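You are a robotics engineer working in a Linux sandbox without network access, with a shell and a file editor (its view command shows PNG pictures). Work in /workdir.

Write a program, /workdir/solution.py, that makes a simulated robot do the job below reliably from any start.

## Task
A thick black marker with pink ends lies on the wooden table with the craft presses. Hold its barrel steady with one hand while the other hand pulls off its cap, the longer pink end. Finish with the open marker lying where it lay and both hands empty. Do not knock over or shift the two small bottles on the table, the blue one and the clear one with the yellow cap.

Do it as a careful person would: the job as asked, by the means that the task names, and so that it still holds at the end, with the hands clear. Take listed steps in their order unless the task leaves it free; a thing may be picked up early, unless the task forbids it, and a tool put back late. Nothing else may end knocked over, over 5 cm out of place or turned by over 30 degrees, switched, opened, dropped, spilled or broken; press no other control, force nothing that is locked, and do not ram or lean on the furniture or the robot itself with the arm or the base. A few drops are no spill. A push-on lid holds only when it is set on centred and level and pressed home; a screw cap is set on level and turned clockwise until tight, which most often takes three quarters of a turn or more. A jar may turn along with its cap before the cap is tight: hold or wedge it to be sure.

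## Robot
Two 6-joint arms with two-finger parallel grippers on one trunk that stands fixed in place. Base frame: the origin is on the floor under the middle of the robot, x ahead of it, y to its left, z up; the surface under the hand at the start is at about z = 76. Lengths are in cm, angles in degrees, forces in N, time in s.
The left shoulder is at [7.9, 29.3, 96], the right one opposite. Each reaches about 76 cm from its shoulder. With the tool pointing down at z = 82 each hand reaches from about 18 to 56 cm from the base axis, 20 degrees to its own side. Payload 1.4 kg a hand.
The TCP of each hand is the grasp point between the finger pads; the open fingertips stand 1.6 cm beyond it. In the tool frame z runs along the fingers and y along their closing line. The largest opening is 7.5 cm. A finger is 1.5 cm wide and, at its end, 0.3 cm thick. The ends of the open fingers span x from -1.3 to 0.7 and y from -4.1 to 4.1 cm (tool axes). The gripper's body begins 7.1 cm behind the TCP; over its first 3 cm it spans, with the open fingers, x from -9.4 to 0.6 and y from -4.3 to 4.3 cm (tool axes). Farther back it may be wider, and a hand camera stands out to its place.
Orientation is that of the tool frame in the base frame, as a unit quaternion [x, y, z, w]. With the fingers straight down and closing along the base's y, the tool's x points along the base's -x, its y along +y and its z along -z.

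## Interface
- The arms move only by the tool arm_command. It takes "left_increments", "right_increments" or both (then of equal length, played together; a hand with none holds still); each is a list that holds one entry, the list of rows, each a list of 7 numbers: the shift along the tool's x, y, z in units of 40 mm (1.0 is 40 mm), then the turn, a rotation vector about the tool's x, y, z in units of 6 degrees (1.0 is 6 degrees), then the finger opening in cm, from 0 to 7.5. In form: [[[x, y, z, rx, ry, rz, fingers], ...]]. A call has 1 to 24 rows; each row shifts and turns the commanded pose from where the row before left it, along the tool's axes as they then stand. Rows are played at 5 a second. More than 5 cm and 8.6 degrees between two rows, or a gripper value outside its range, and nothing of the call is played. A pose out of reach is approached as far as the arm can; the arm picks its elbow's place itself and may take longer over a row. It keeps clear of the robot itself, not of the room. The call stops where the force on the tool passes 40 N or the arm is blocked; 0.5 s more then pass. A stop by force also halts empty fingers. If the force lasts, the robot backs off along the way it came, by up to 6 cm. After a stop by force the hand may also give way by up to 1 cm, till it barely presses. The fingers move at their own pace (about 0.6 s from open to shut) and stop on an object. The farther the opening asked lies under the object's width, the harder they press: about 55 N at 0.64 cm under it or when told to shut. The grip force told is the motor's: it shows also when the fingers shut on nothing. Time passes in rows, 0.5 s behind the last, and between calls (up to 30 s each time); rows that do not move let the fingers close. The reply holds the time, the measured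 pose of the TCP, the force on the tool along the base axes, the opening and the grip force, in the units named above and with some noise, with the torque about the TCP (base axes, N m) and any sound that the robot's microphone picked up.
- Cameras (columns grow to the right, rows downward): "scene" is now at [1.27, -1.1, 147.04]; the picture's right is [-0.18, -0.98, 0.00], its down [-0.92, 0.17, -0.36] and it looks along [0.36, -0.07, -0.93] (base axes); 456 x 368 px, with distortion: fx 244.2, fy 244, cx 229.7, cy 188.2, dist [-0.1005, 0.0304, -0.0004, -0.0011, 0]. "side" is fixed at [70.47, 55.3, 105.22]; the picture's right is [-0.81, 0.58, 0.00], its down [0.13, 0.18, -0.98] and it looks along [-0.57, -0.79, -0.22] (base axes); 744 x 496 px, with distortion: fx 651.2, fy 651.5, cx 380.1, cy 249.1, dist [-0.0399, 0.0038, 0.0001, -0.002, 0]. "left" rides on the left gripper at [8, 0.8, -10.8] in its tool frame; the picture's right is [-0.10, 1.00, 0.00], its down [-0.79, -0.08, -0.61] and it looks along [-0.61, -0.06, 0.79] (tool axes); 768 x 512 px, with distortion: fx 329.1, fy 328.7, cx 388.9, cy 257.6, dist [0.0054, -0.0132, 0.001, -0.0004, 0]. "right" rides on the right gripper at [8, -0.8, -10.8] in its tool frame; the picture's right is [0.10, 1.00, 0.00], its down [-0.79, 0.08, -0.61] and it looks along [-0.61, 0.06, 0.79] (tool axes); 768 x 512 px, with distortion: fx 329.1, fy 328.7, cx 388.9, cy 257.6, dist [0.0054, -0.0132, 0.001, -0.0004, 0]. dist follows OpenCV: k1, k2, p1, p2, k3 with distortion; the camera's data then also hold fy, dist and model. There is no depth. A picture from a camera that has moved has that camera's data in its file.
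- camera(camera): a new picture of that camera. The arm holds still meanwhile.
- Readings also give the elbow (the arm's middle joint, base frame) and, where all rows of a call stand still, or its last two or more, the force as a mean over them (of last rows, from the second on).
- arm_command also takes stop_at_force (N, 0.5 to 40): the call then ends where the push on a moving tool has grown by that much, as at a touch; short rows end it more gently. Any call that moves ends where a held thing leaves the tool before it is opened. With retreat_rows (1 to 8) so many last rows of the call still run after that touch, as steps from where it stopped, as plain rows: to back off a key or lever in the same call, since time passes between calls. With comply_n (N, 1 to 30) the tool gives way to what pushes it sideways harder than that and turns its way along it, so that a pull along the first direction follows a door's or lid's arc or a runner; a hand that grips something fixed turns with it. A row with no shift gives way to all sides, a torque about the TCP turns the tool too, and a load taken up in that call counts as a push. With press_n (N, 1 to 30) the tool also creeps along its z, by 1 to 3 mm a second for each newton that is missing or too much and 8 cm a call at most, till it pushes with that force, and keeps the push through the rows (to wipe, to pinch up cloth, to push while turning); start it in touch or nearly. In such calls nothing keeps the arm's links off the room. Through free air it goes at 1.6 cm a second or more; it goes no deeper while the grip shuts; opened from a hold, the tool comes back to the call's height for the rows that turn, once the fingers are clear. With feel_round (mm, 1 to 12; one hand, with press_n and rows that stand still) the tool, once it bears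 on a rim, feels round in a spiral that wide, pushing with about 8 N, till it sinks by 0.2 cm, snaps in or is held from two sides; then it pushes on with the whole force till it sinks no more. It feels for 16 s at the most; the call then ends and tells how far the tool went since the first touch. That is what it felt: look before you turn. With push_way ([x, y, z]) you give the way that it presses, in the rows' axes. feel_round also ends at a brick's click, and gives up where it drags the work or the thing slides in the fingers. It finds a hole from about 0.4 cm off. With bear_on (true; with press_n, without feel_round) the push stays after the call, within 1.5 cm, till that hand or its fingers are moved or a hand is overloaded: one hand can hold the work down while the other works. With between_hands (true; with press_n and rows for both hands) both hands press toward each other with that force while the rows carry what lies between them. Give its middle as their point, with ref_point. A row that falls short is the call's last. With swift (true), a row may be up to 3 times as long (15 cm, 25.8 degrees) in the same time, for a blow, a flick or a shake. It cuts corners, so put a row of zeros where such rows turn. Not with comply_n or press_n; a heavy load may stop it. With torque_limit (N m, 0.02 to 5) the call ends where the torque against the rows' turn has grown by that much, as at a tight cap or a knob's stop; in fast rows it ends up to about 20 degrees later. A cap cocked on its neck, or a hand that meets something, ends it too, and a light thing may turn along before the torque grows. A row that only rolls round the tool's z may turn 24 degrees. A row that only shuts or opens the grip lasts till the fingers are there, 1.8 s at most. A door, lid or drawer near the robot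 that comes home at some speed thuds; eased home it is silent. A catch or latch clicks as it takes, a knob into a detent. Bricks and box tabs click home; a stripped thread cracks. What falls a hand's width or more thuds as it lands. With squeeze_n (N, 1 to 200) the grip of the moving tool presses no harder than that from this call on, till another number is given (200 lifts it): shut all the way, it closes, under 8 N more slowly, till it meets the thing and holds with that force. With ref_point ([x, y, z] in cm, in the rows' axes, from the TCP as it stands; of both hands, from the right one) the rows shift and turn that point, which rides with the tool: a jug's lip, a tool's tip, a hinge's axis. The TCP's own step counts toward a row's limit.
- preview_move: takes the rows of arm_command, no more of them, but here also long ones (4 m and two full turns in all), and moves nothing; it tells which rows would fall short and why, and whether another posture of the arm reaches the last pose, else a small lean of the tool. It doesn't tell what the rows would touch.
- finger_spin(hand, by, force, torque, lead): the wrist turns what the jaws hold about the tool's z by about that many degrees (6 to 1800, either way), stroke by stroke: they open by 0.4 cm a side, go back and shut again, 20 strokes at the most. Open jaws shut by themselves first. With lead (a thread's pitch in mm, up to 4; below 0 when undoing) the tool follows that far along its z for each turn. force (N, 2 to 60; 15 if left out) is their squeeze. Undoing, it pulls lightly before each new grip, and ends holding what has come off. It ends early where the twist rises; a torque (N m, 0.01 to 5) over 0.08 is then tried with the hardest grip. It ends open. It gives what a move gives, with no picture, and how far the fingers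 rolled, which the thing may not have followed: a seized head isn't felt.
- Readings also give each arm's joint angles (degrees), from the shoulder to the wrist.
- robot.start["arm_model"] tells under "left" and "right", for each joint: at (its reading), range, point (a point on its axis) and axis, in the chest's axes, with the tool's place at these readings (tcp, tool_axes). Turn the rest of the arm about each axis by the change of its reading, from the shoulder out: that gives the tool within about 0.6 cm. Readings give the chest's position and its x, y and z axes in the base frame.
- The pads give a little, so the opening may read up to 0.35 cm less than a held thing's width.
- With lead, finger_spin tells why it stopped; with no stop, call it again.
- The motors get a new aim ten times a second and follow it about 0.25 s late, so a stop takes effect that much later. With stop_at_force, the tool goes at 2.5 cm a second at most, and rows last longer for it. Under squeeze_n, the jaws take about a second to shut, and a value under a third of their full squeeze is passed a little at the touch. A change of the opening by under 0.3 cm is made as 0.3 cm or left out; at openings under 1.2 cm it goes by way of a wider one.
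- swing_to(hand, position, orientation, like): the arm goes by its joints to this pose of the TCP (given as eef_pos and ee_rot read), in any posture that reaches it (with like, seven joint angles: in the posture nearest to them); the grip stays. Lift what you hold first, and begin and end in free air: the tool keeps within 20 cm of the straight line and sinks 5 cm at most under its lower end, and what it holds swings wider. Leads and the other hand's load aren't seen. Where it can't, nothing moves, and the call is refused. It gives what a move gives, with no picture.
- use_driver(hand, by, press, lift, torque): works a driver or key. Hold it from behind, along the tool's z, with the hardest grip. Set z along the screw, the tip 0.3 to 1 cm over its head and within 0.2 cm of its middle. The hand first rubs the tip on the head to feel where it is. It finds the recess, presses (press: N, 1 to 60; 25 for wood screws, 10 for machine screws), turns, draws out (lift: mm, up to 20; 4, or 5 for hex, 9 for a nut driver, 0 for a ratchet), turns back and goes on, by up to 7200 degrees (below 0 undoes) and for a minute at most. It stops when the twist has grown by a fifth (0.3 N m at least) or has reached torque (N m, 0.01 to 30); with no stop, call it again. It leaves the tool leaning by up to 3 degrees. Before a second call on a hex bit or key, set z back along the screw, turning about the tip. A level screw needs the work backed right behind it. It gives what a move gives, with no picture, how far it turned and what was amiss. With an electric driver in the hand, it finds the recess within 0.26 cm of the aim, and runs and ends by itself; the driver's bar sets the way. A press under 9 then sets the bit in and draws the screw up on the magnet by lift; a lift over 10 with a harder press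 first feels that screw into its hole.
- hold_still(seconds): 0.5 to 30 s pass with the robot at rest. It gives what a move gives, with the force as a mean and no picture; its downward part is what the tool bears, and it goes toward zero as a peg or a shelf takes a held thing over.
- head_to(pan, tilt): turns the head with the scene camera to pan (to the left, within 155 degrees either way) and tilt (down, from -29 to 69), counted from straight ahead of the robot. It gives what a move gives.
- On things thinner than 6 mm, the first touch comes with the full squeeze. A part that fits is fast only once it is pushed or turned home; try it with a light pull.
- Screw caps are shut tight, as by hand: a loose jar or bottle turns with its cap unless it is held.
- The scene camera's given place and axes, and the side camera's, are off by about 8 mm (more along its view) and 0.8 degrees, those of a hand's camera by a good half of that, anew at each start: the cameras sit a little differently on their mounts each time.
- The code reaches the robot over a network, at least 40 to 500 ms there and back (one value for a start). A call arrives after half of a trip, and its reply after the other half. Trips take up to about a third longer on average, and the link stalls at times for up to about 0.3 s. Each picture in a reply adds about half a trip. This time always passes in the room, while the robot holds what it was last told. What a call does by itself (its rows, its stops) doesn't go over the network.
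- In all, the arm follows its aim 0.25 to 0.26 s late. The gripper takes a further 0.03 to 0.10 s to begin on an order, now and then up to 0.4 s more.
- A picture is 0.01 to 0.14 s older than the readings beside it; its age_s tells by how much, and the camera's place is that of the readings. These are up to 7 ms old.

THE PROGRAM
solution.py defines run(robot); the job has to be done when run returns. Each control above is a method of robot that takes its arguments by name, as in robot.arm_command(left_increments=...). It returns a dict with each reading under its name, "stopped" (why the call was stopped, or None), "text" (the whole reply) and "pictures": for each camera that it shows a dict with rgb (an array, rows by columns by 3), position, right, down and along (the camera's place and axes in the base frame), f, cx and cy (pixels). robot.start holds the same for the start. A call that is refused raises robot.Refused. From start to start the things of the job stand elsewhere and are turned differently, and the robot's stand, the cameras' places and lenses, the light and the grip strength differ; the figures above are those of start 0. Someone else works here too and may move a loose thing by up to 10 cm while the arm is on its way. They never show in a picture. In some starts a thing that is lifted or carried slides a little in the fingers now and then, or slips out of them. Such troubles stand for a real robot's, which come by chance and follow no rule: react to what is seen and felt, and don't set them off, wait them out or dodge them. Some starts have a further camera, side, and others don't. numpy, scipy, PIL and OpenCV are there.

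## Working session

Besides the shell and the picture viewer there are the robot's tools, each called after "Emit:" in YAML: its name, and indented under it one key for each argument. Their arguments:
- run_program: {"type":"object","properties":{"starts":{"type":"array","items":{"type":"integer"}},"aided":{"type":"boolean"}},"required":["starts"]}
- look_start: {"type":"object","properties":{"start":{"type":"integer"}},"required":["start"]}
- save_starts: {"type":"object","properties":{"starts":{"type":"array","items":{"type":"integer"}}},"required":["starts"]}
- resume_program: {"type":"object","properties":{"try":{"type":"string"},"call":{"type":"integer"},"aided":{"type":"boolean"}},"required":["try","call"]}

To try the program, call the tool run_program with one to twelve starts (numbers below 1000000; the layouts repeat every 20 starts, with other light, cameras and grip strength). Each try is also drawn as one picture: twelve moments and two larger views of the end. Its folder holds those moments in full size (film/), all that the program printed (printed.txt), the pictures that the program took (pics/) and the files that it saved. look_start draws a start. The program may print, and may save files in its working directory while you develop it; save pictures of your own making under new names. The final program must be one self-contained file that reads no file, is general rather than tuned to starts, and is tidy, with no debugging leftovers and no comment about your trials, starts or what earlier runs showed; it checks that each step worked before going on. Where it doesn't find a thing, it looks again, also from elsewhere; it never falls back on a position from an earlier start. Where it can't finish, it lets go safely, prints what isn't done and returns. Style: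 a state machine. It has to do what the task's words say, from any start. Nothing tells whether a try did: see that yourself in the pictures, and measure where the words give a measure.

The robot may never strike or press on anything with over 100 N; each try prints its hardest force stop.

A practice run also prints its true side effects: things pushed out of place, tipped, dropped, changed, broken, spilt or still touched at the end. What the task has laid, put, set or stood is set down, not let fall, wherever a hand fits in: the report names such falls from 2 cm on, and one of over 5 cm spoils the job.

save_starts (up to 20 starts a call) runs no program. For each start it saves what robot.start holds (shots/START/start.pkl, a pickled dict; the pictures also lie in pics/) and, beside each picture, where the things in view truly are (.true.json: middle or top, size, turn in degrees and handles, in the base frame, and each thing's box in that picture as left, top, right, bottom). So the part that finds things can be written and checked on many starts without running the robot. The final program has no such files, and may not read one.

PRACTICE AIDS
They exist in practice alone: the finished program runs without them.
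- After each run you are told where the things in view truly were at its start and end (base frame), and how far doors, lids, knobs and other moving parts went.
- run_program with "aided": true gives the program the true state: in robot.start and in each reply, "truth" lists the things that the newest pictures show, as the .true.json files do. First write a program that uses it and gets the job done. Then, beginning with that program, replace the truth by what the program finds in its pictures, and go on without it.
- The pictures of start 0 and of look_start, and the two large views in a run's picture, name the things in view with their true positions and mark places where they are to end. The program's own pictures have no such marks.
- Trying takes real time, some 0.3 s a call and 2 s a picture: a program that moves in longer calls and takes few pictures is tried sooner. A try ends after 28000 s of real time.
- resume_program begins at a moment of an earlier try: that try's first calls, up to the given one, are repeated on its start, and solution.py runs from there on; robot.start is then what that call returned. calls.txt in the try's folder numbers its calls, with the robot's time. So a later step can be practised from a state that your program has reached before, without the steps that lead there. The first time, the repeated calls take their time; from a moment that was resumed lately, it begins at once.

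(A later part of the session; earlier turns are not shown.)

View /tmp/m_side.png

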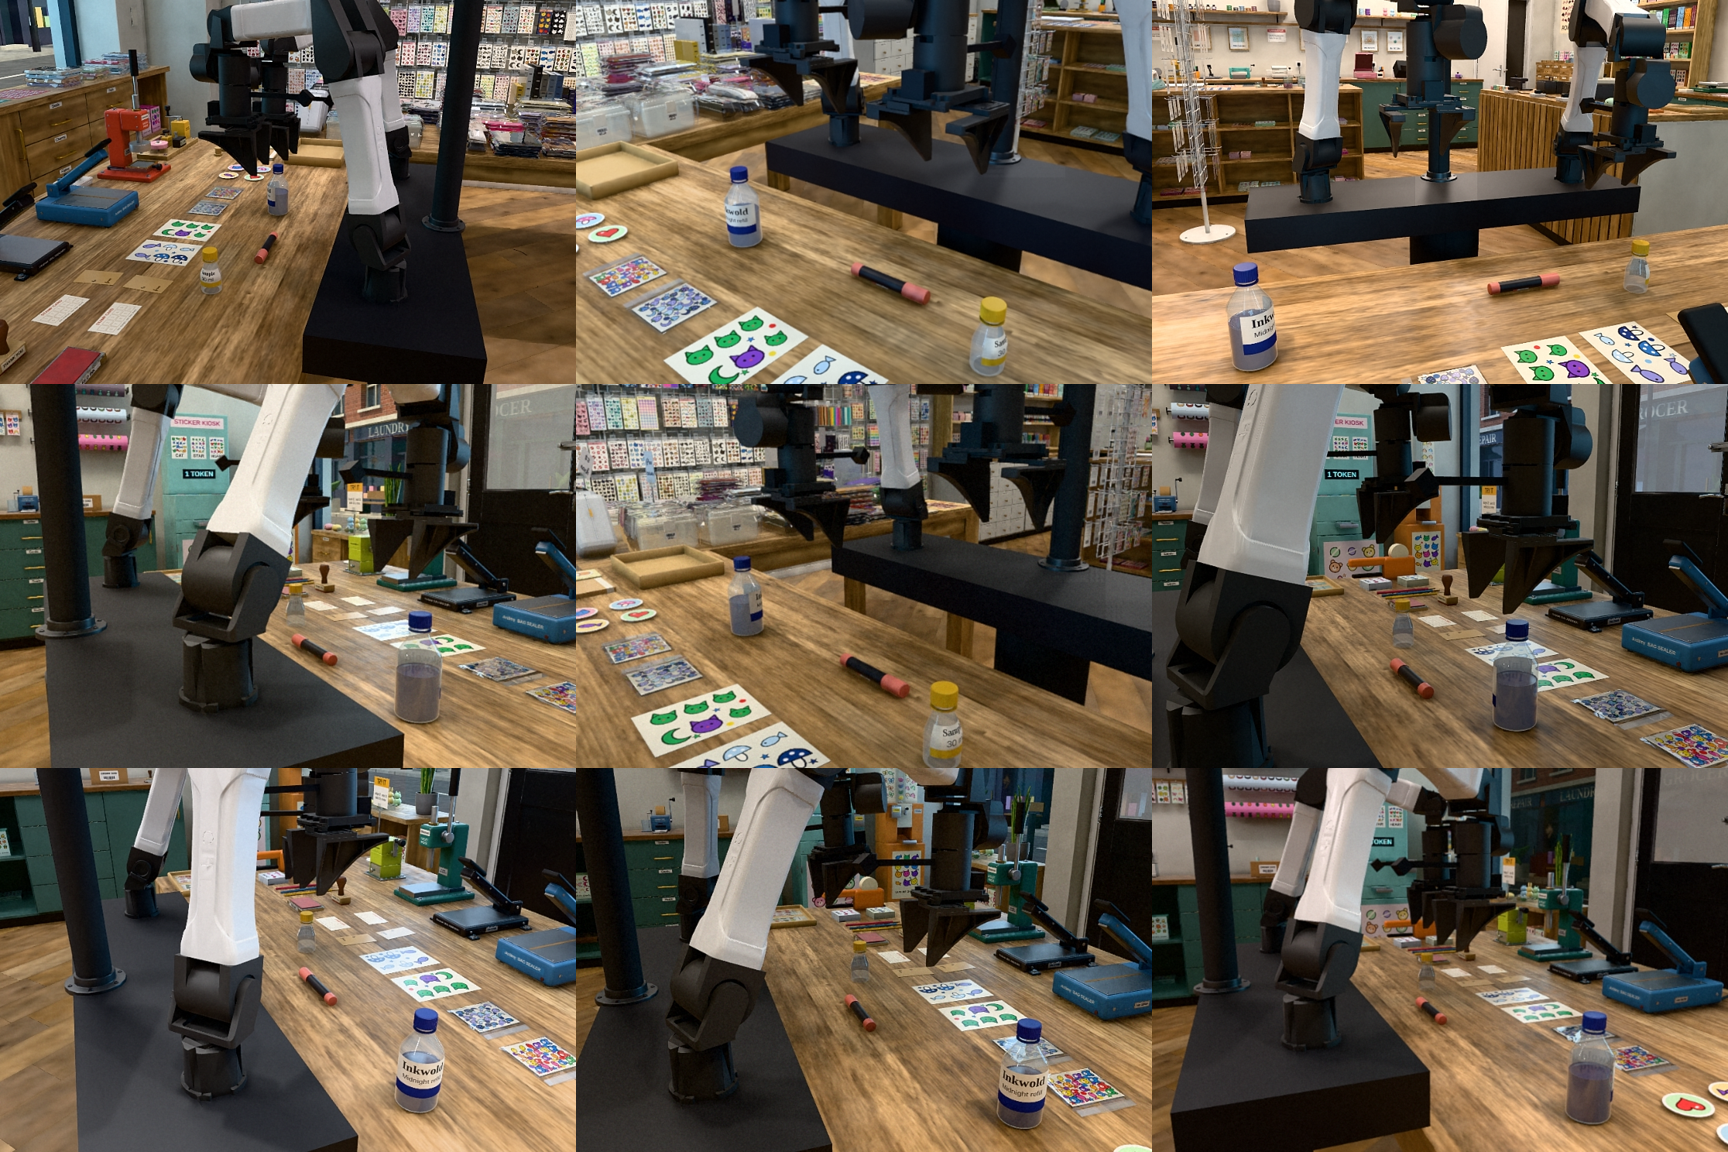

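View /tmp/m_left.png

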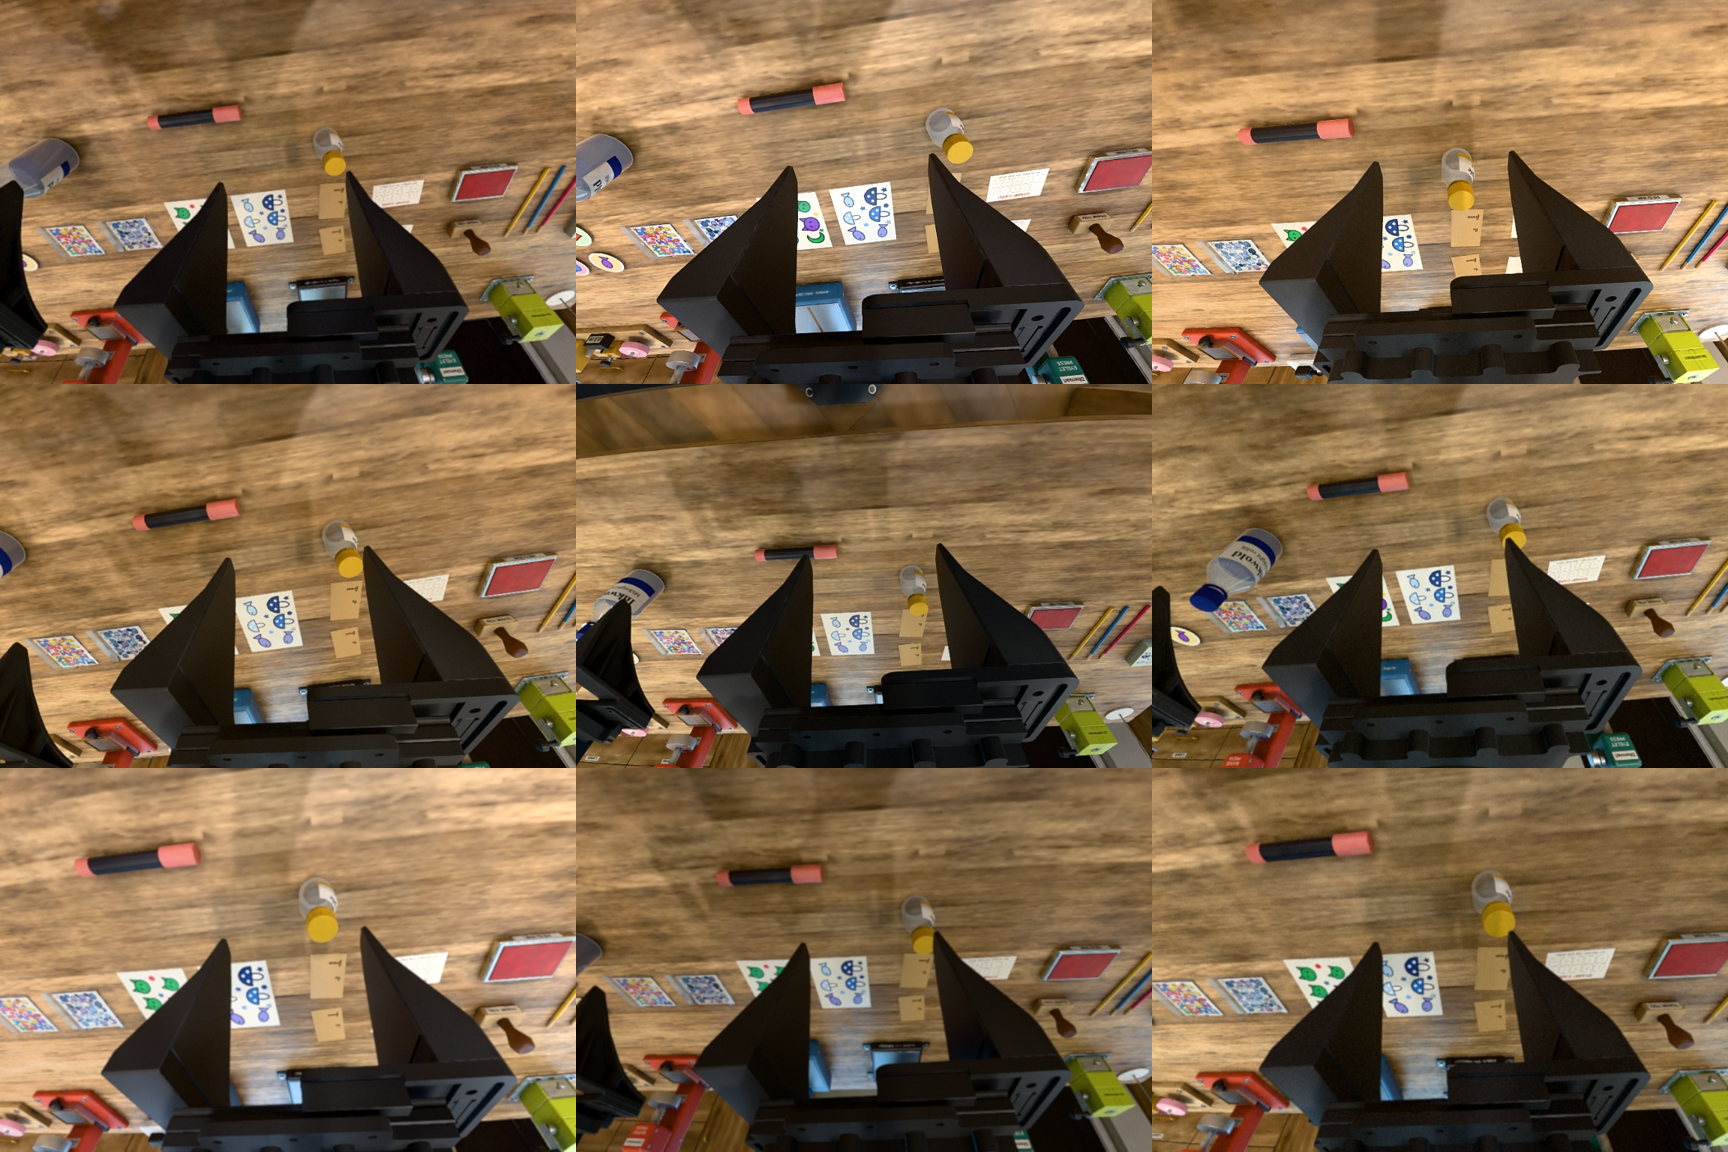

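```bash
cd /workdir; python3 -c "
from PIL import Image
W=Image.new('RGB',(1600,1100))
W.paste(Image.open('shots/6/pics/000_side.png').crop((260,0,620,330)).resize((800,733),Image.LANCZOS),(0,0))
W.paste(Image.open('shots/3/pics/000_side.png').crop((270,0,744,260)).resize((800,439),Image.LANCZOS),(800,0))
W.paste(Image.open('shots/7/pics/000_left.png').crop((80,70,290,170)).resize((760,362),Image.LANCZOS),(0,735))
W.paste(Image.open('shots/0/pics/000_side.png').crop((210,0,600,300)).resize((800,615),Image.LANCZOS),(800,450))
W.save('/tmp/z.png')
"
mkdir -p dev; cat > dev/kin.py <<'E'
import numpy as np, pickle
from scipy.spatial.transform import Rotation as Rot
from scipy.optimize import least_squares
class Arm:
    def __init__(s,start,hand):
        m=start['arm_model'][hand]; s.idx=[0,1,3,4,5,6]
        s.at=np.array(m['at'])[s.idx]; s.rng=np.array(m['range'])[s.idx]
        s.pt=np.array(m['point'])[s.idx]+start['chest position']; s.ax=np.array(m['axis'])[s.idx]
        s.ax/=np.linalg.norm(s.ax,axis=1)[:,None]
        s.tcp=np.array(m['tcp'])+start['chest position']; s.R=Rot.from_matrix(np.array(m['tool_axes']).T).as_matrix()
    def fk(s,q):
        R=np.eye(3);t=np.zeros(3);pts=[]
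        for a,p,d in zip(s.ax,s.pt,np.radians(q-s.at)):
            pts.append(R@p+t)
            r=Rot.from_rotvec(a*d).as_matrix()
            t=t+R@(p-r@p);R=R@r
        return R@s.tcp+t,R@s.R,np.array(pts)
    def ik(s,p,R,q0=None):
        def f(q):
            a,b,_=s.fk(q); return np.r_[a-p,20*Rot.from_matrix(b.T@R).as_rotvec()]
        q0=s.at if q0 is None else q0
        r=least_squares(f,np.clip(q0,s.rng[:,0]+1,s.rng[:,1]-1),bounds=(s.rng[:,0],s.rng[:,1]))
        return r.x,np.linalg.norm(r.fun)
def tool(xdir,tilt,roll=0):
    """fingers down, tool x along horizontal xdir; tilt>0 leans the hand's back away from +x"""
    x=np.array([*xdir,0.]);x/=np.linalg.norm(x);z=np.array([0,0,-1.]);y=np.cross(z,x)
    return Rot.from_rotvec(x*np.radians(roll)).as_matrix()@np.c_[x,y,z]@Rot.from_rotvec([0,np.radians(tilt),0]).as_matrix()
if __name__=='__main__':
    st=pickle.load(open('/workdir/shots/0/start.pkl','rb'))
    np.set_printoptions(precision=1,suppress=True)
    L=Arm(st,'left');Rr=Arm(st,'right')
    for name,A,p,inw in(('L',L,[33,6.3,77.5],-1),('R',Rr,[33,-2,77.5],1)):
        for side in(1,-1):
            for tilt in(0,10,20,30,40,50):
                R=tool([0,inw*side],tilt*side)
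                q0=A.at.copy();q0[5]=100*side
                q,e=A.ik(np.array(p,float),R,q0)
                print(name,'cam in' if side>0 else 'cam out',tilt,R[:,2],q,round(e,2))
E
python3 dev/kin.py
```

```text
L cam in 0 [ 0.  0. -1.] [ 32.6  30.2 117.3  32.5  87.8 118. ] 2.0
L cam in 10 [ 0.  -0.2 -1. ] [ 29.9  28.4 123.8  23.2  80.3 118. ] 0.98
L cam in 20 [ 0.  -0.3 -0.9] [ 27.   28.1 129.7  13.   72.1 118. ] 0.17
L cam in 30 [ 0.  -0.5 -0.9] [ 23.2  30.2 133.9   3.1  62.6 116.4] 0.0
L cam in 40 [ 0.  -0.6 -0.8] [ 19.7  34.4 136.6  -6.8  52.7 115. ] 0.0
L cam in 50 [ 0.  -0.8 -0.6] [ 16.8  40.4 138.  -17.3  42.8 115.1] 0.0
L cam out 0 [ 0.  0. -1.] [ 46.1  39.1 101.   39.9  90.  -43.8] 0.0
L cam out 10 [ 0.  -0.2 -1. ] [ 43.   33.5 109.8  29.9  82.7 -46.6] 0.0
L cam out 20 [ 0.  -0.3 -0.9] [ 39.4  29.1 117.8  20.1  74.7 -48.9] 0.0
L cam out 30 [ 0.  -0.5 -0.9] [ 35.4  26.3 124.8  10.3  65.9 -50.6] 0.0
L cam out 40 [ 0.  -0.6 -0.8] [ 31.2  25.3 131.    0.1  56.7 -51.6] 0.0
L cam out 50 [ 0.  -0.8 -0.6] [ 27.1  26.5 136.2 -11.1  47.  -51.5] 0.0
R cam in 0 [ 0.  0. -1.] [ 36.5  35.1 109.   36.1  86.4 118. ] 3.56
R cam in 10 [ 0.   0.2 -1. ] [ 33.9  33.  116.   26.5  79.  118. ] 2.65
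R cam in 20 [ 0.   0.3 -0.9] [ 31.2  32.3 122.2  16.2  71.1 118. ] 1.94
R cam in 30 [ 0.   0.5 -0.9] [ 28.3  33.6 127.4   5.5  62.5 118. ] 1.48
R cam in 40 [ 0.   0.6 -0.8] [ 25.5  36.8 130.9  -5.3  53.5 118. ] 1.32
R cam in 50 [ 0.   0.8 -0.6] [ 22.7  41.9 132.5 -15.6  44.  118. ] 1.49
R cam out 0 [ 0.  0. -1.] [ 50.2  44.9  90.3  44.8  90.  -39.8] 0.0
R cam out 10 [ 0.   0.2 -1. ] [ 47.5  38.6 100.7  33.3  83.3 -42.1] 0.0
R cam out 20 [ 0.   0.3 -0.9] [ 44.4  33.6 110.1  22.   75.9 -43.8] 0.0
R cam out 30 [ 0.   0.5 -0.9] [ 41.   30.2 118.4  10.6  67.8 -44.9] 0.0
R cam out 40 [ 0.   0.6 -0.8] [ 37.4  28.7 125.8  -1.5  59.3 -45. ] 0.0
R cam out 50 [ 0.   0.8 -0.6] [ 33.8  29.3 132.2 -15.   50.5 -43.8] 0.0
```

View /tmp/z.png

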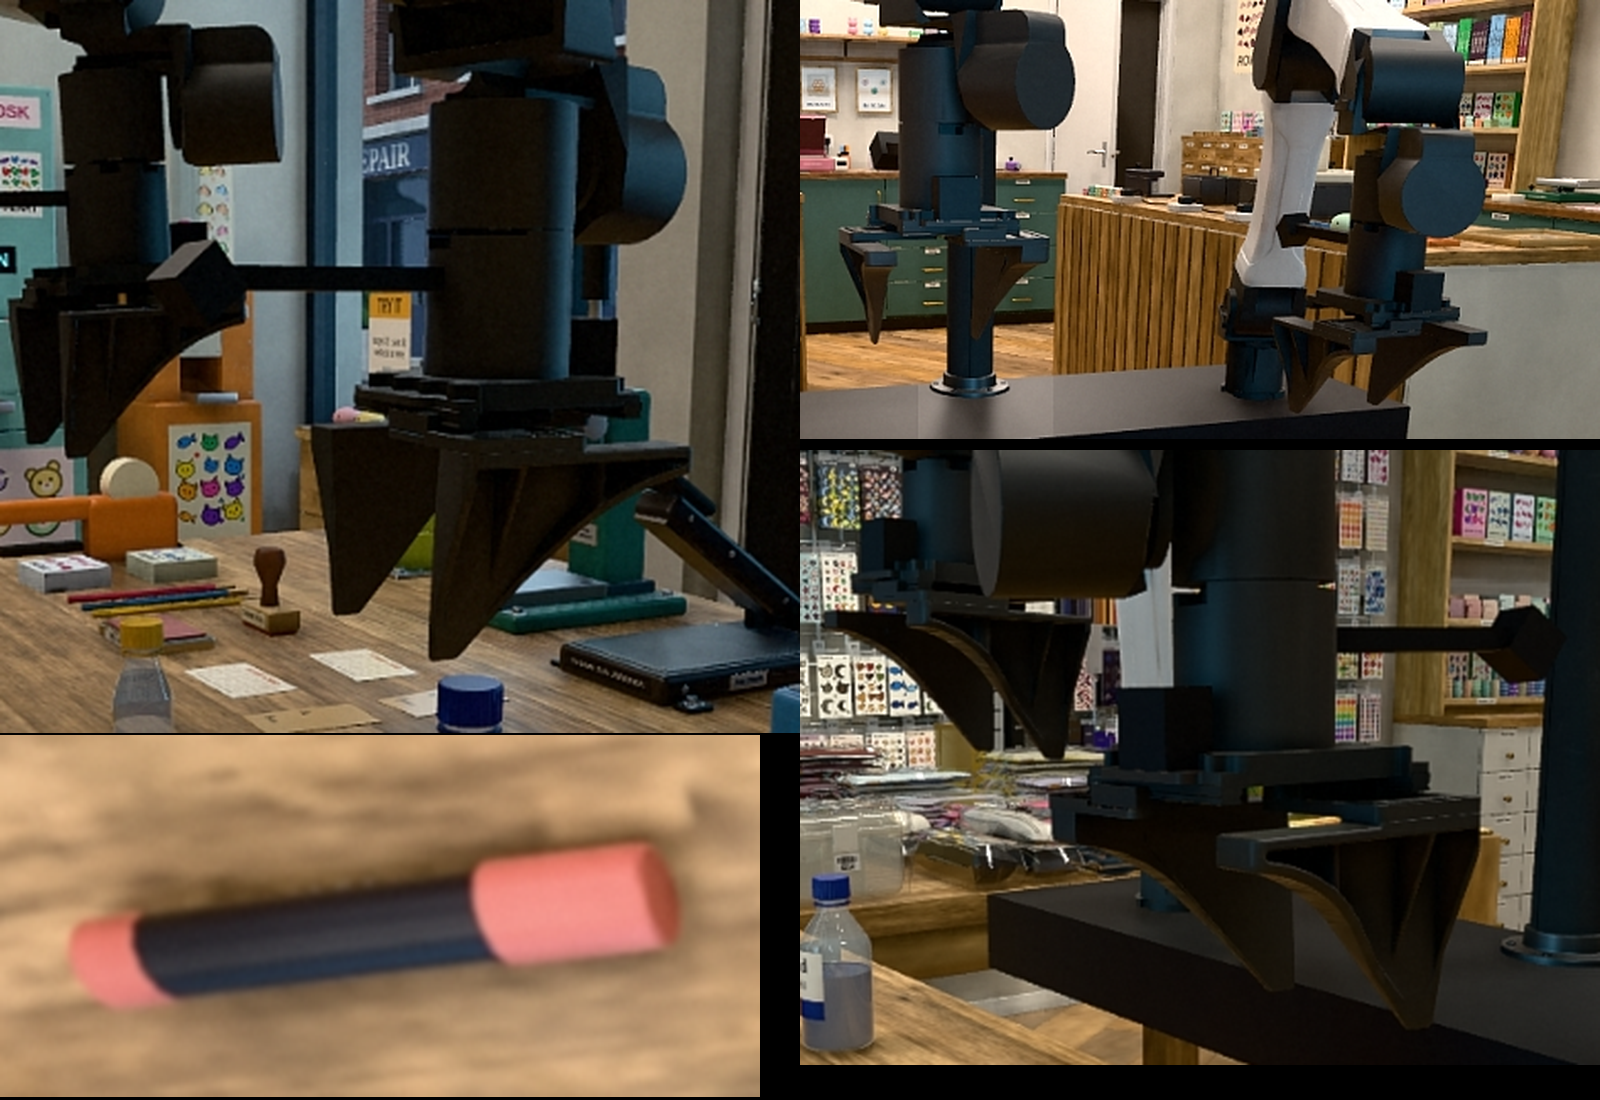

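```bash
cd /workdir; cat > dev/base.py <<'E'
import numpy as np, pickle, time
from scipy.spatial.transform import Rotation as Rot
np.set_printoptions(precision=2,suppress=True,linewidth=200)
def tool(xdir,tilt,roll=0):
    x=np.array([*xdir,0.]);x/=np.linalg.norm(x);z=np.array([0,0,-1.]);y=np.cross(z,x)
    return Rot.from_rotvec(x*np.radians(roll)).as_matrix()@np.c_[x,y,z]@Rot.from_rotvec([0,np.radians(tilt),0]).as_matrix()
def pose(r,h): return np.array(r[h+'_eef_pos'],float),Rot.from_quat(r[h+'_ee_rot']).as_matrix()
def rows(a,b,gap,n=None,step=2.5,turn=7):
    (p,R),(p2,R2)=a,b
    w=Rot.from_matrix(R.T@R2).as_rotvec()
    if n is None: n=int(max(1,np.ceil(np.linalg.norm(p2-p)/step),np.ceil(np.degrees(np.linalg.norm(w))/turn)))
    out=[]
    for i in range(n):
        Ri=R@Rot.from_rotvec(w*i/n).as_matrix()
        out.append([*map(float,Ri.T@(p2-p)/n/4),*map(float,np.degrees(w)/n/6),gap])
    return out
def err(r,h,c):
    p,R=pose(r,h); return f"{h} p={p} dp={p-c[0]} dR={np.degrees(Rot.from_matrix(R@c[1].T).as_rotvec())} F={r[h+'_ft_force']} T={r[h+'_wrist_torque']} gap={r[h+'_finger_gap']} g={r[h+'_gripper_force']} t={r['clock']} stop={r['stopped']}"
E
cat dev/base.py > solution.py; cat >> solution.py <<'E'
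def run(robot):
    s=robot.start
    print(s.keys())
    print([a for a in dir(robot) if not a.startswith('_')])
    cur={h:pose(s,h) for h in('left','right')}
    for tl,tr,sep in [(35,35,9),(40,40,9),(30,30,9),(30,40,9),(45,45,9),(35,35,10),(35,35,8),(25,25,9)]:
        L=(np.array([33,6.3,77.8]),tool([0,1],-tl)); R=(np.array([33,6.3-sep,77.8]),tool([0,-1],-tr))
        L0=(L[0]+[0,6,8],L[1]);R0=(R[0]+[0,-6,8],R[1])
        r=robot.preview_move(left_increments=[rows(cur['left'],L0,4.5,n=8)+rows(L0,L,4.5,n=12)],right_increments=[rows(cur['right'],R0,4.5,n=8)+rows(R0,R,4.5,n=12)])
        print(tl,tr,sep,r)
    log=[]
    def go(L,R,n,gap=7.5):
        r=robot.arm_command(left_increments=[rows(cur['left'],L,gap,n=n)],right_increments=[rows(cur['right'],R,gap,n=n)])
        cur['left']=L;cur['right']=R
        print(list(r['pictures']));print(err(r,'left',L));print(err(r,'right',R)); log.append(r)
        return r
    L=(np.array([33,12.,92]),tool([0,1],-35));R=(np.array([33,-9.,92]),tool([0,-1],-35))
    r=go(L,R,20); print(r['text'])
    r=go(L,R,3)
    r=go(L,R,3)
    for c in('left','right','side','scene'):
        r=robot.camera(camera=c);log.append(r)
    print(r['text'], r.keys())
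    for d in(8,4,0):
        L=(np.array([33,8.+d/2,83+d]),L[1]);R=(np.array([33,-4.5-d/2,83+d]),R[1])
        go(L,R,6)
        for c in('left','right'):
            r=robot.camera(camera=c);log.append(r)
    for c in('side','scene'):
        r=robot.camera(camera=c);log.append(r)
    pickle.dump(log,open('log.pkl','wb'))
E
python3 -c "
import sys; sys.path.insert(0,'dev')
from base import *
print(tool([0,1],-35))"
```

```text
[[ 0.    1.    0.  ]
 [ 0.82  0.   -0.57]
 [-0.57  0.   -0.82]]
```

Emit:
run_program:
  starts: [0]
  aided: true

```text
start 0: the program ran to its end; ended at 18 s after 26 calls; force stops 0; side effects: none; picture: runs/002_start0/film.png
truly, at the start (base frame, cm): art marker middle [33.0, 1.1, 77.0], turned 180.0 degrees; ink refill bottle middle [31.5, -39.9, 82.4], turned 53.0 degrees; sample bottle middle [39.0, 20.0, 80.1], turned 180.0 degrees; lid middle [39.0, 20.0, 83.8], turned 180.0 degrees; marker cap middle [33.0, 6.2, 77.0], turned 180.0 degrees; gift tag middle [52.0, 21.0, 76.0], turned -94.0 degrees; stamp card middle [52.0, 33.0, 76.0], turned -89.0 degrees; mushroom postcard middle [55.0, 7.5, 76.0], turned -180.0 degrees; lid middle [31.5, -39.9, 88.3], turned 53.0 degrees; gift tag middle [63.0, 21.0, 76.0], turned -85.0 degrees; carded strawberry bag middle [55.0, -19.5, 76.2], turned -91.0 degrees; cat postcard middle [55.0, -5.0, 76.0], turned 179.0 degrees; stamp card middle [63.0, 33.0, 76.0], turned -93.0 degrees; red ink pad middle [51.0, 48.0, 76.7], turned -90.0 degrees; carded bear bag middle [55.0, -32.0, 76.2], turned -92.0 degrees; thank you stamp middle [62.0, 48.0, 79.7], turned -90.0 degrees
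truly, at the end (base frame, cm): art marker middle [33.0, 1.1, 77.0], turned 180.0 degrees; ink refill bottle middle [31.5, -39.9, 82.4], turned 53.0 degrees; sample bottle middle [39.0, 20.0, 80.1], turned 180.0 degrees; marker cap middle [33.0, 6.2, 77.0], turned 180.0 degrees; lid middle [39.0, 20.0, 83.8], turned 180.0 degrees; mushroom postcard middle [55.0, 7.5, 76.0], turned -180.0 degrees; cat postcard middle [55.0, -5.0, 76.0], turned 179.0 degrees; gift tag middle [52.0, 21.0, 76.0], turned -94.0 degrees; carded strawberry bag middle [55.0, -19.5, 76.2], turned -91.0 degrees; stamp card middle [52.0, 33.0, 76.0], turned -89.0 degrees; gift tag middle [63.0, 21.0, 76.0], turned -85.0 degrees; lid middle [31.5, -39.9, 88.3], turned 53.0 degrees; carded bear bag middle [55.0, -32.0, 76.2], turned -92.0 degrees; stamp card middle [63.0, 33.0, 76.0], turned -93.0 degrees
99 -8.95 92.45] dp=[-0.01  0.05  0.45] dR=[-0.26 -0.49 -0.07] F=[0.8, 0.9, 2.0] T=[-0.04, 0.04, -0.06] gap=7.5 g=0.1 t=6.1 stop=None
clock: 6.1
left_eef_pos: [33.13, 12.11, 91.96]
left_ee_rot: [0.672, 0.678, -0.211, 0.212]
left_ft_force: [0.0, -0.4, 0.4]
left_wrist_torque: [0.1, -0.01, 0.1]
left_finger_gap: 7.5
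left_gripper_force: 0.1
left_joint angles: [23.9, 3.0, 0.0, 117.2, 43.8, 58.6, -61.1]
left_elbow: [9.1, 28.6, 122.4]
right_eef_pos: [32.99, -8.95, 92.45]
right_ee_rot: [0.675, -0.674, -0.208, -0.214]
right_ft_force: [0.8, 0.9, 2.0]
right_wrist_torque: [-0.04, 0.04, -0.06]
right_finger_gap: 7.5
right_gripper_force: 0.1
right_joint angles: [29.5, 4.5, 0.0, 114.7, 41.5, 60.5, -55.4]
right_elbow: [9.49, -28.0, 122.3]
left joints allow a turn about the tool's z of: [50.0, -190.0]
right joints allow a turn about the tool's z of: [180.0, -60.0]
chest position: [-0.0, 0.01, 96.02]
chest axes: [[1.0, 0.0, 0.0], [0.0, 1.0, 0.0], [0.0, 0.0, 1.0]]
head pan, tilt: [-10.6, 68.8]
[]
left p=[33.12 12.11 91.96] dp=[ 0.12  0.11 -0.04] dR=[0.2  0.07 0.49] F=[0.8, -0.9, 0.0] T=[0.04, -0.01, 0.04] gap=7.5 g=0.0 t=7.4 stop=None
right p=[32.98 -8.96 92.44] dp=[-0.02  0.04  0.44] dR=[-0.28 -0.46 -0.15] F=[0.2, 1.0, 2.5] T=[-0.07, 0.06, -0.05] gap=7.5 g=0.0 t=7.4 stop=None
[]
left p=[33.11 12.11 91.96] dp=[ 0.11  0.11 -0.04] dR=[0.2  0.07 0.49] F=[1.0, -0.5, 0.6] T=[0.03, -0.05, 0.02] gap=7.5 g=0.1 t=8.6 stop=None
right p=[32.98 -8.96 92.43] dp=[-0.02  0.04  0.43] dR=[-0.28 -0.46 -0.15] F=[-0.4, -0.2, 1.2] T=[-0.06, 0.03, -0.04] gap=7.5 g=0.0 t=8.6 stop=None
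taken dict_keys(['stopped', 'text', 'taken', 'truth', 'pictures'])
[]
left p=[33.18 12.04 91.44] dp=[0.18 0.04 0.44] dR=[ 0.03 -0.47  0.4 ] F=[0.1, 0.4, 1.9] T=[0.06, 0.04, 0.03] gap=7.5 g=0.0 t=11.6 stop=None
right p=[33.08 -8.64 91.39] dp=[ 0.08 -0.14  0.39] dR=[-0.1  -0.69  0.04] F=[-0.1, 0.1, 1.8] T=[-0.05, 0.02, 0.0] gap=7.5 g=0.0 t=11.6 stop=None
[]
left p=[33.14 10.   87.44] dp=[0.14 0.   0.44] dR=[-0.49 -0.46 -0.11] F=[0.1, 1.1, 2.9] T=[0.0, 0.03, -0.06] gap=7.5 g=0.1 t=14.1 stop=None
right p=[33.18 -6.49 87.33] dp=[0.18 0.01 0.33] dR=[ 0.49 -0.35  0.31] F=[0.0, -0.7, 2.7] T=[-0.02, 0.04, 0.06] gap=7.5 g=0.1 t=14.1 stop=None
[]
left p=[33.2   7.87 83.38] dp=[ 0.2  -0.13  0.38] dR=[-0.49 -0.41  0.04] F=[-0.3, 0.9, 1.2] T=[-0.02, 0.02, -0.02] gap=7.5 g=0.1 t=16.5 stop=None
right p=[33.06 -4.48 83.35] dp=[0.06 0.02 0.35] dR=[ 0.38 -0.1   0.31] F=[0.7, -0.9, 2.4] T=[-0.01, 0.05, 0.04] gap=7.5 g=0.0 t=16.5 stop=None
```

```bash
cd /workdir; ls -R runs/002_start0 | head -60; cut -c1-900 runs/002_start0/printed.txt | head -30; cat runs/002_start0/calls.txt | cut -c1-150
```

```text
runs/002_start0:
calls.txt
film
film.png
log.pkl
pics
printed.txt
solution.py

runs/002_start0/film:
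00_0s.png
01_0s.png
02_6s.png
03_6s.png
04_10s.png
05_10s.png
06_16s.png
07_16s.png
08_17s.png
09_17s.png
10_18s.png
11_18s.png

runs/002_start0/pics:
000_left.json
000_left.png
000_right.json
000_right.png
000_scene.json
000_scene.png
000_side.json
000_side.png
013_left.json
013_left.png
014_right.json
014_right.png
015_side.json
015_side.png
016_scene.json
016_scene.png
018_left.json
018_left.png
019_right.json
019_right.png
021_left.json
021_left.png
022_right.json
022_right.png
025_left.json
025_left.png
026_right.json
026_right.png
027_side.json
027_side.png
028_scene.json
028_scene.png
dict_keys(['stopped', 'text', 'clock', 'left_eef_pos', 'left_ee_rot', 'left_ft_force', 'left_wrist_torque', 'left_finger_gap', 'left_gripper_force', 'left_joint angles', 'left_elbow', 'right_eef_pos', 'right_ee_rot', 'right_ft_force', 'right_wrist_torque', 'right_finger_gap', 'right_gripper_force', 'right_joint angles', 'right_elbow', 'chest position', 'chest axes', 'head pan, tilt', 'truth', 'pictures', 'arm_model'])
['Refused', 'start']
35 35 9 {'stopped': None, 'text': 'every row is in reach', 'every row is in reach': '', 'truth': [{'name': 'art marker', 'centre': [33.0, 1.1, 77.0], 'size': [2.0, 2.0, 12.2], 'yaw': 180.0, 'tilt': 90, 'foot_top_z': [76.0, 78.0]}, {'name': 'ink refill bottle', 'centre': [31.5, -39.9, 82.4], 'size': [5.6, 5.6, 12.8], 'yaw': 53.0, 'tilt': 0, 'foot_top_z': [76.0, 88.8]}, {'name': 'sample bottle', 'centre': [39.0, 20.0, 80.1], 'size': [4.0, 4.0, 8.3], 'yaw': 180.0, 'tilt': 0, 'foot_top_z': [76.0, 84.3]}, {'name': 'lid', 'centre': [39.0, 20.0, 83.8], 'size': [2.8, 2.8, 1.6], 'yaw': 180.0, 'tilt': 0, 'foot_top_z': [83.0, 84.6]}, {'name': 'marker cap', 'centre': [33.0, 6.2, 77.0], 'size': [2.1, 2.1, 3.6], 'yaw': 180.0, 'tilt': 90, 'foot_top_z': [76.0, 78.1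]}, {'name': 'gift tag', 'centre': [52.0, 21.0, 76.0], 'size': [5.0, 8.5, 0.1], 'yaw': -94.0, 'tilt': 0, 'foot_top_z': [76.0, 76.1]}, {'name'
40 40 9 {'stopped': None, 'text': 'every row is in reach', 'every row is in reach': '', 'truth': [{'name': 'art marker', 'centre': [33.0, 1.1, 77.0], 'size': [2.0, 2.0, 12.2], 'yaw': 180.0, 'tilt': 90, 'foot_top_z': [76.0, 78.0]}, {'name': 'ink refill bottle', 'centre': [31.5, -39.9, 82.4], 'size': [5.6, 5.6, 12.8], 'yaw': 53.0, 'tilt': 0, 'foot_top_z': [76.0, 88.8]}, {'name': 'sample bottle', 'centre': [39.0, 20.0, 80.1], 'size': [4.0, 4.0, 8.3], 'yaw': 180.0, 'tilt': 0, 'foot_top_z': [76.0, 84.3]}, {'name': 'lid', 'centre': [39.0, 20.0, 83.8], 'size': [2.8, 2.8, 1.6], 'yaw': 180.0, 'tilt': 0, 'foot_top_z': [83.0, 84.6]}, {'name': 'marker cap', 'centre': [33.0, 6.2, 77.0], 'size': [2.1, 2.1, 3.6], 'yaw': 180.0, 'tilt': 90, 'foot_top_z': [76.0, 78.1]}, {'name': 'gift tag', 'centre': [52.0, 21.0, 76.0], 'size': [5.0, 8.5, 0.1], 'yaw': -94.0, 'tilt': 0, 'foot_top_z': [76.0, 76.1]}, {'name'
30 30 9 {'stopped': None, 'text': 'every row is in reach', 'every row is in reach': '', 'truth': [{'name': 'art marker', 'centre': [33.0, 1.1, 77.0], 'size': [2.0, 2.0, 12.2], 'yaw': 180.0, 'tilt': 90, 'foot_top_z': [76.0, 78.0]}, {'name': 'ink refill bottle', 'centre': [31.5, -39.9, 82.4], 'size': [5.6, 5.6, 12.8], 'yaw': 53.0, 'tilt': 0, 'foot_top_z': [76.0, 88.8]}, {'name': 'sample bottle', 'centre': [39.0, 20.0, 80.1], 'size': [4.0, 4.0, 8.3], 'yaw': 180.0, 'tilt': 0, 'foot_top_z': [76.0, 84.3]}, {'name': 'lid', 'centre': [39.0, 20.0, 83.8], 'size': [2.8, 2.8, 1.6], 'yaw': 180.0, 'tilt': 0, 'foot_top_z': [83.0, 84.6]}, {'name': 'marker cap', 'centre': [33.0, 6.2, 77.0], 'size': [2.1, 2.1, 3.6], 'yaw': 180.0, 'tilt': 90, 'foot_top_z': [76.0, 78.1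]}, {'name': 'gift tag', 'centre': [52.0, 21.0, 76.0], 'size': [5.0, 8.5, 0.1], 'yaw': -94.0, 'tilt': 0, 'foot_top_z': [76.0, 76.1]}, {'name'
30 40 9 {'stopped': None, 'text': 'every row is in reach', 'every row is in reach': '', 'truth': [{'name': 'art marker', 'centre': [33.0, 1.1, 77.0], 'size': [2.0, 2.0, 12.2], 'yaw': 180.0, 'tilt': 90, 'foot_top_z': [76.0, 78.0]}, {'name': 'ink refill bottle', 'centre': [31.5, -39.9, 82.4], 'size': [5.6, 5.6, 12.8], 'yaw': 53.0, 'tilt': 0, 'foot_top_z': [76.0, 88.8]}, {'name': 'sample bottle', 'centre': [39.0, 20.0, 80.1], 'size': [4.0, 4.0, 8.3], 'yaw': 180.0, 'tilt': 0, 'foot_top_z': [76.0, 84.3]}, {'name': 'lid', 'centre': [39.0, 20.0, 83.8], 'size': [2.8, 2.8, 1.6], 'yaw': 180.0, 'tilt': 0, 'foot_top_z': [83.0, 84.6]}, {'name': 'marker cap', 'centre': [33.0, 6.2, 77.0], 'size': [2.1, 2.1, 3.6], 'yaw': 180.0, 'tilt': 90, 'foot_top_z': [76.0, 78.1]}, {'name': 'gift tag', 'centre': [52.0, 21.0, 76.0], 'size': [5.0, 8.5, 0.1], 'yaw': -94.0, 'tilt': 0, 'foot_top_z': [76.0, 76.1]}, {'name'
45 45 9 {'stopped': None, 'text': 'every row is in reach', 'every row is in reach': '', 'truth': [{'name': 'art marker', 'centre': [33.0, 1.1, 77.0], 'size': [2.0, 2.0, 12.2], 'yaw': 180.0, 'tilt': 90, 'foot_top_z': [76.0, 78.0]}, {'name': 'ink refill bottle', 'centre': [31.5, -39.9, 82.4], 'size': [5.6, 5.6, 12.8], 'yaw': 53.0, 'tilt': 0, 'foot_top_z': [76.0, 88.8]}, {'name': 'sample bottle', 'centre': [39.0, 20.0, 80.1], 'size': [4.0, 4.0, 8.3], 'yaw': 180.0, 'tilt': 0, 'foot_top_z': [76.0, 84.3]}, {'name': 'lid', 'centre': [39.0, 20.0, 83.8], 'size': [2.8, 2.8, 1.6], 'yaw': 180.0, 'tilt': 0, 'foot_top_z': [83.0, 84.6]}, {'name': 'marker cap', 'centre': [33.0, 6.2, 77.0], 'size': [2.1, 2.1, 3.6], 'yaw': 180.0, 'tilt': 90, 'foot_top_z': [76.0, 78.1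]}, {'name': 'gift tag', 'centre': [52.0, 21.0, 76.0], 'size': [5.0, 8.5, 0.1], 'yaw': -94.0, 'tilt': 0, 'foot_top_z': [76.0, 76.1]}, {'name'
35 35 10 {'stopped': None, 'text': 'every row is in reach', 'every row is in reach': '', 'truth': [{'name': 'art marker', 'centre': [33.0, 1.1, 77.0], 'size': [2.0, 2.0, 12.2], 'yaw': 180.0, 'tilt': 90, 'foot_top_z': [76.0, 78.0]}, {'name': 'ink refill bottle', 'centre': [31.5, -39.9, 82.4], 'size': [5.6, 5.6, 12.8], 'yaw': 53.0, 'tilt': 0, 'foot_top_z': [76.0, 88.8]}, {'name': 'sample bottle', 'centre': [39.0, 20.0, 80.1], 'size': [4.0, 4.0, 8.3], 'yaw': 180.0, 'tilt': 0, 'foot_top_z': [76.0, 84.3]}, {'name': 'lid', 'centre': [39.0, 20.0, 83.8], 'size': [2.8, 2.8, 1.6], 'yaw': 180.0, 'tilt': 0, 'foot_top_z': [83.0, 84.6]}, {'name': 'marker cap', 'centre': [33.0, 6.2, 77.0], 'size': [2.1, 2.1, 3.6], 'yaw': 180.0, 'tilt': 90, 'foot_top_z': [76.0, 78.1]}, {'name': 'gift tag', 'centre': [52.0, 21.0, 76.0], 'size': [5.0, 8.5, 0.1], 'yaw': -94.0, 'tilt': 0, 'foot_top_z': [76.0, 76.1]}, {'name
35 35 8 {'stopped': None, 'text': 'every row is in reach', 'every row is in reach': '', 'truth': [{'name': 'art marker', 'centre': [33.0, 1.1, 77.0], 'size': [2.0, 2.0, 12.2], 'yaw': 180.0, 'tilt': 90, 'foot_top_z': [76.0, 78.0]}, {'name': 'ink refill bottle', 'centre': [31.5, -39.9, 82.4], 'size': [5.6, 5.6, 12.8], 'yaw': 53.0, 'tilt': 0, 'foot_top_z': [76.0, 88.8]}, {'name': 'sample bottle', 'centre': [39.0, 20.0, 80.1], 'size': [4.0, 4.0, 8.3], 'yaw': 180.0, 'tilt': 0, 'foot_top_z': [76.0, 84.3]}, {'name': 'lid', 'centre': [39.0, 20.0, 83.8], 'size': [2.8, 2.8, 1.6], 'yaw': 180.0, 'tilt': 0, 'foot_top_z': [83.0, 84.6]}, {'name': 'marker cap', 'centre': [33.0, 6.2, 77.0], 'size': [2.1, 2.1, 3.6], 'yaw': 180.0, 'tilt': 90, 'foot_top_z': [76.0, 78.1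]}, {'name': 'gift tag', 'centre': [52.0, 21.0, 76.0], 'size': [5.0, 8.5, 0.1], 'yaw': -94.0, 'tilt': 0, 'foot_top_z': [76.0, 76.1]}, {'name'
25 25 9 {'stopped': None, 'text': 'left hand would fall short: row 20 (row 20: the arm would meet the other arm; short by 0.8 cm and 0.0 degrees; another posture of the arm reaches the last pose)', 'left hand would fall short': 'row 20 (row 20: the arm would meet the other arm; short by 0.8 cm and 0.0 degrees; another posture of the arm reaches the last pose)', 'truth': [{'name': 'art marker', 'centre': [33.0, 1.1, 77.0], 'size': [2.0, 2.0, 12.2], 'yaw': 180.0, 'tilt': 90, 'foot_top_z': [76.0, 78.0]}, {'name': 'ink refill bottle', 'centre': [31.5, -39.9, 82.4], 'size': [5.6, 5.6, 12.8], 'yaw': 53.0, 'tilt': 0, 'foot_top_z': [76.0, 88.8]}, {'name': 'sample bottle', 'centre': [39.0, 20.0, 80.1], 'size': [4.0, 4.0, 8.3], 'yaw': 180.0, 'tilt': 0, 'foot_top_z': [76.0, 84.3]}, {'name': 'lid', 'centre': [39.0, 20.0, 83.8], 'size': [2.8, 2.8, 1.6], 'yaw': 180.0, 'tilt': 0, 'foot_top_z': [83.0, 8
[]
left p=[33.13 12.11 91.96] dp=[ 0.13  0.11 -0.04] dR=[0.2  0.07 0.49] F=[0.0, -0.4, 0.4] T=[0.1, -0.01, 0.1] gap=7.5 g=0.1 t=6.1 stop=None
right p=[32.99 -8.95 92.45] dp=[-0.01  0.05  0.45] dR=[-0.26 -0.49 -0.07] F=[0.8, 0.9, 2.0] T=[-0.04, 0.04, -0.06] gap=7.5 g=0.1 t=6.1 stop=None
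clock: 6.1
left_eef_pos: [33.13, 12.11, 91.96]
left_ee_rot: [0.672, 0.678, -0.211, 0.212]
left_ft_force: [0.0, -0.4, 0.4]
left_wrist_torque: [0.1, -0.01, 0.1]
left_finger_gap: 7.5
left_gripper_force: 0.1
left_joint angles: [23.9, 3.0, 0.0, 117.2, 43.8, 58.6, -61.1]
left_elbow: [9.1, 28.6, 122.4]
right_eef_pos: [32.99, -8.95, 92.45]
right_ee_rot: [0.675, -0.674, -0.208, -0.214]
right_ft_force: [0.8, 0.9, 2.0]
right_wrist_torque: [-0.04, 0.04, -0.06]
right_finger_gap: 7.5
right_gripper_force: 0.1
right_joint angles: [29.5, 4.5, 0.0, 114.7, 41.5, 60.5, -55.4]
right_elbow: [9.49, -28.0, 122.3]
1 0.1 s preview_move
2 0.3 s preview_move
3 0.5 s preview_move
4 0.7 s preview_move
5 0.9 s preview_move
6 1.0 s preview_move
7 1.2 s preview_move
8 1.4 s preview_move
9 6.1 s arm_command
10 7.4 s arm_command
11 8.6 s arm_command
12 8.8 s camera
13 9.1 s camera
14 9.4 s camera
15 9.6 s camera
16 11.6 s arm_command
17 11.8 s camera
18 12.0 s camera
19 14.1 s arm_command
20 14.2 s camera
21 14.5 s camera
22 16.5 s arm_command
23 16.6 s camera
24 16.9 s camera
25 17.2 s camera
26 17.5 s camera
```

View /workdir/runs/002_start0/film.png

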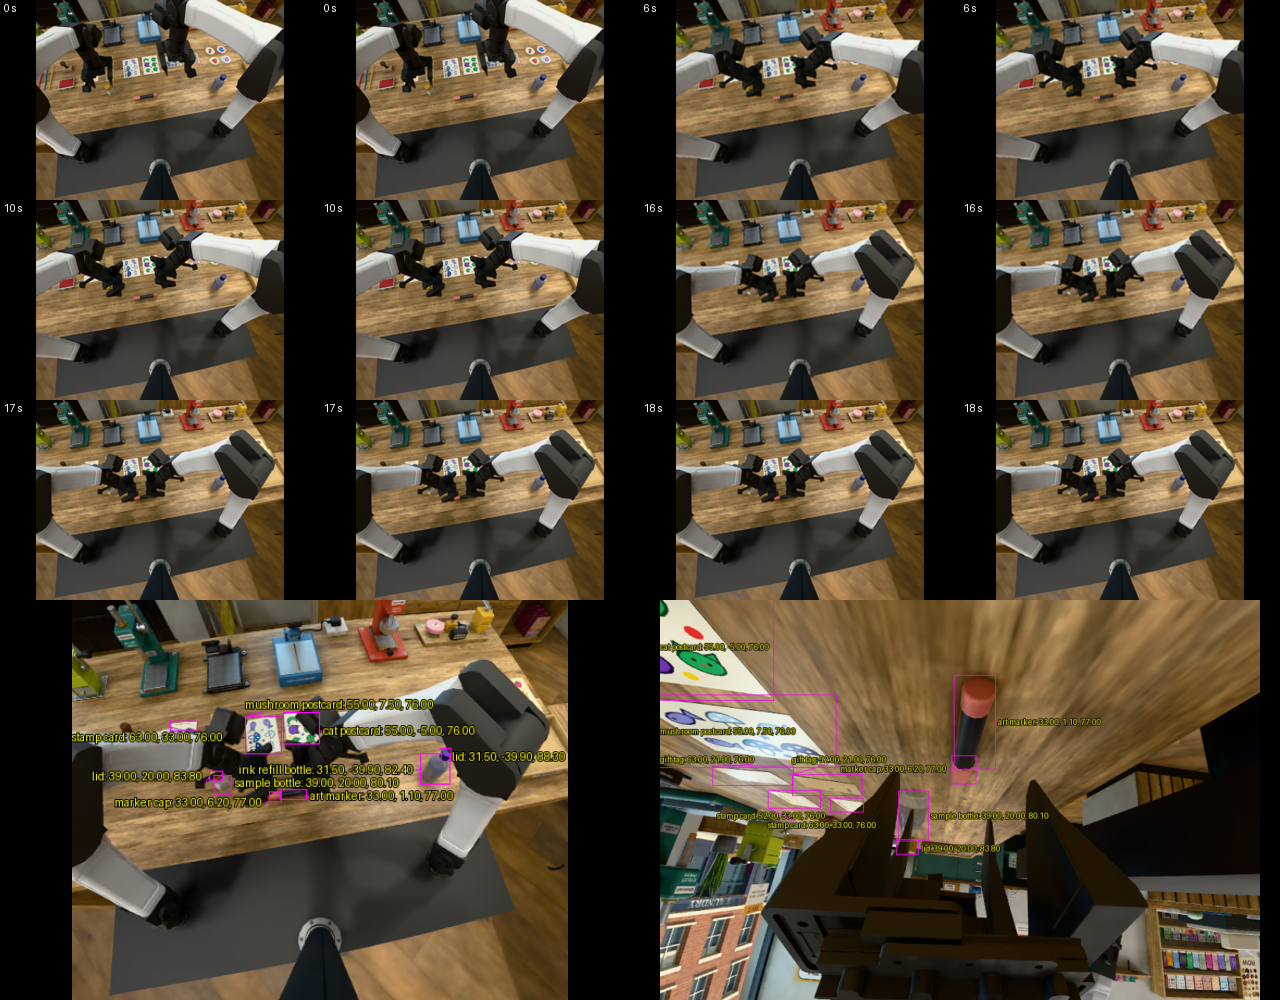

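```bash
cd /workdir; cat > dev/mont.py <<'E'
import sys
from PIL import Image, ImageDraw
out=sys.argv[1];cols=int(sys.argv[2]);w=int(sys.argv[3]);fs=sys.argv[4:];h=w*2//3
W=Image.new('RGB',(w*cols,h*((len(fs)+cols-1)//cols)))
for i,f in enumerate(fs):
    im=Image.open(f).convert('RGB');s=min(w/im.width,h/im.height);im=im.resize((int(im.width*s),int(im.height*s)),Image.LANCZOS)
    ImageDraw.Draw(im).text((3,3),'/'.join(f.split('/')[-3:]),fill=(255,255,0))
    W.paste(im,((i%cols)*w,(i//cols)*h))
W.save(out)
E
cd runs/002_start0/pics; python3 /workdir/dev/mont.py /tmp/m.png 2 768 013_left.png 014_right.png 025_left.png 026_right.png 015_side.png 027_side.png
```

```text
(no output)
```

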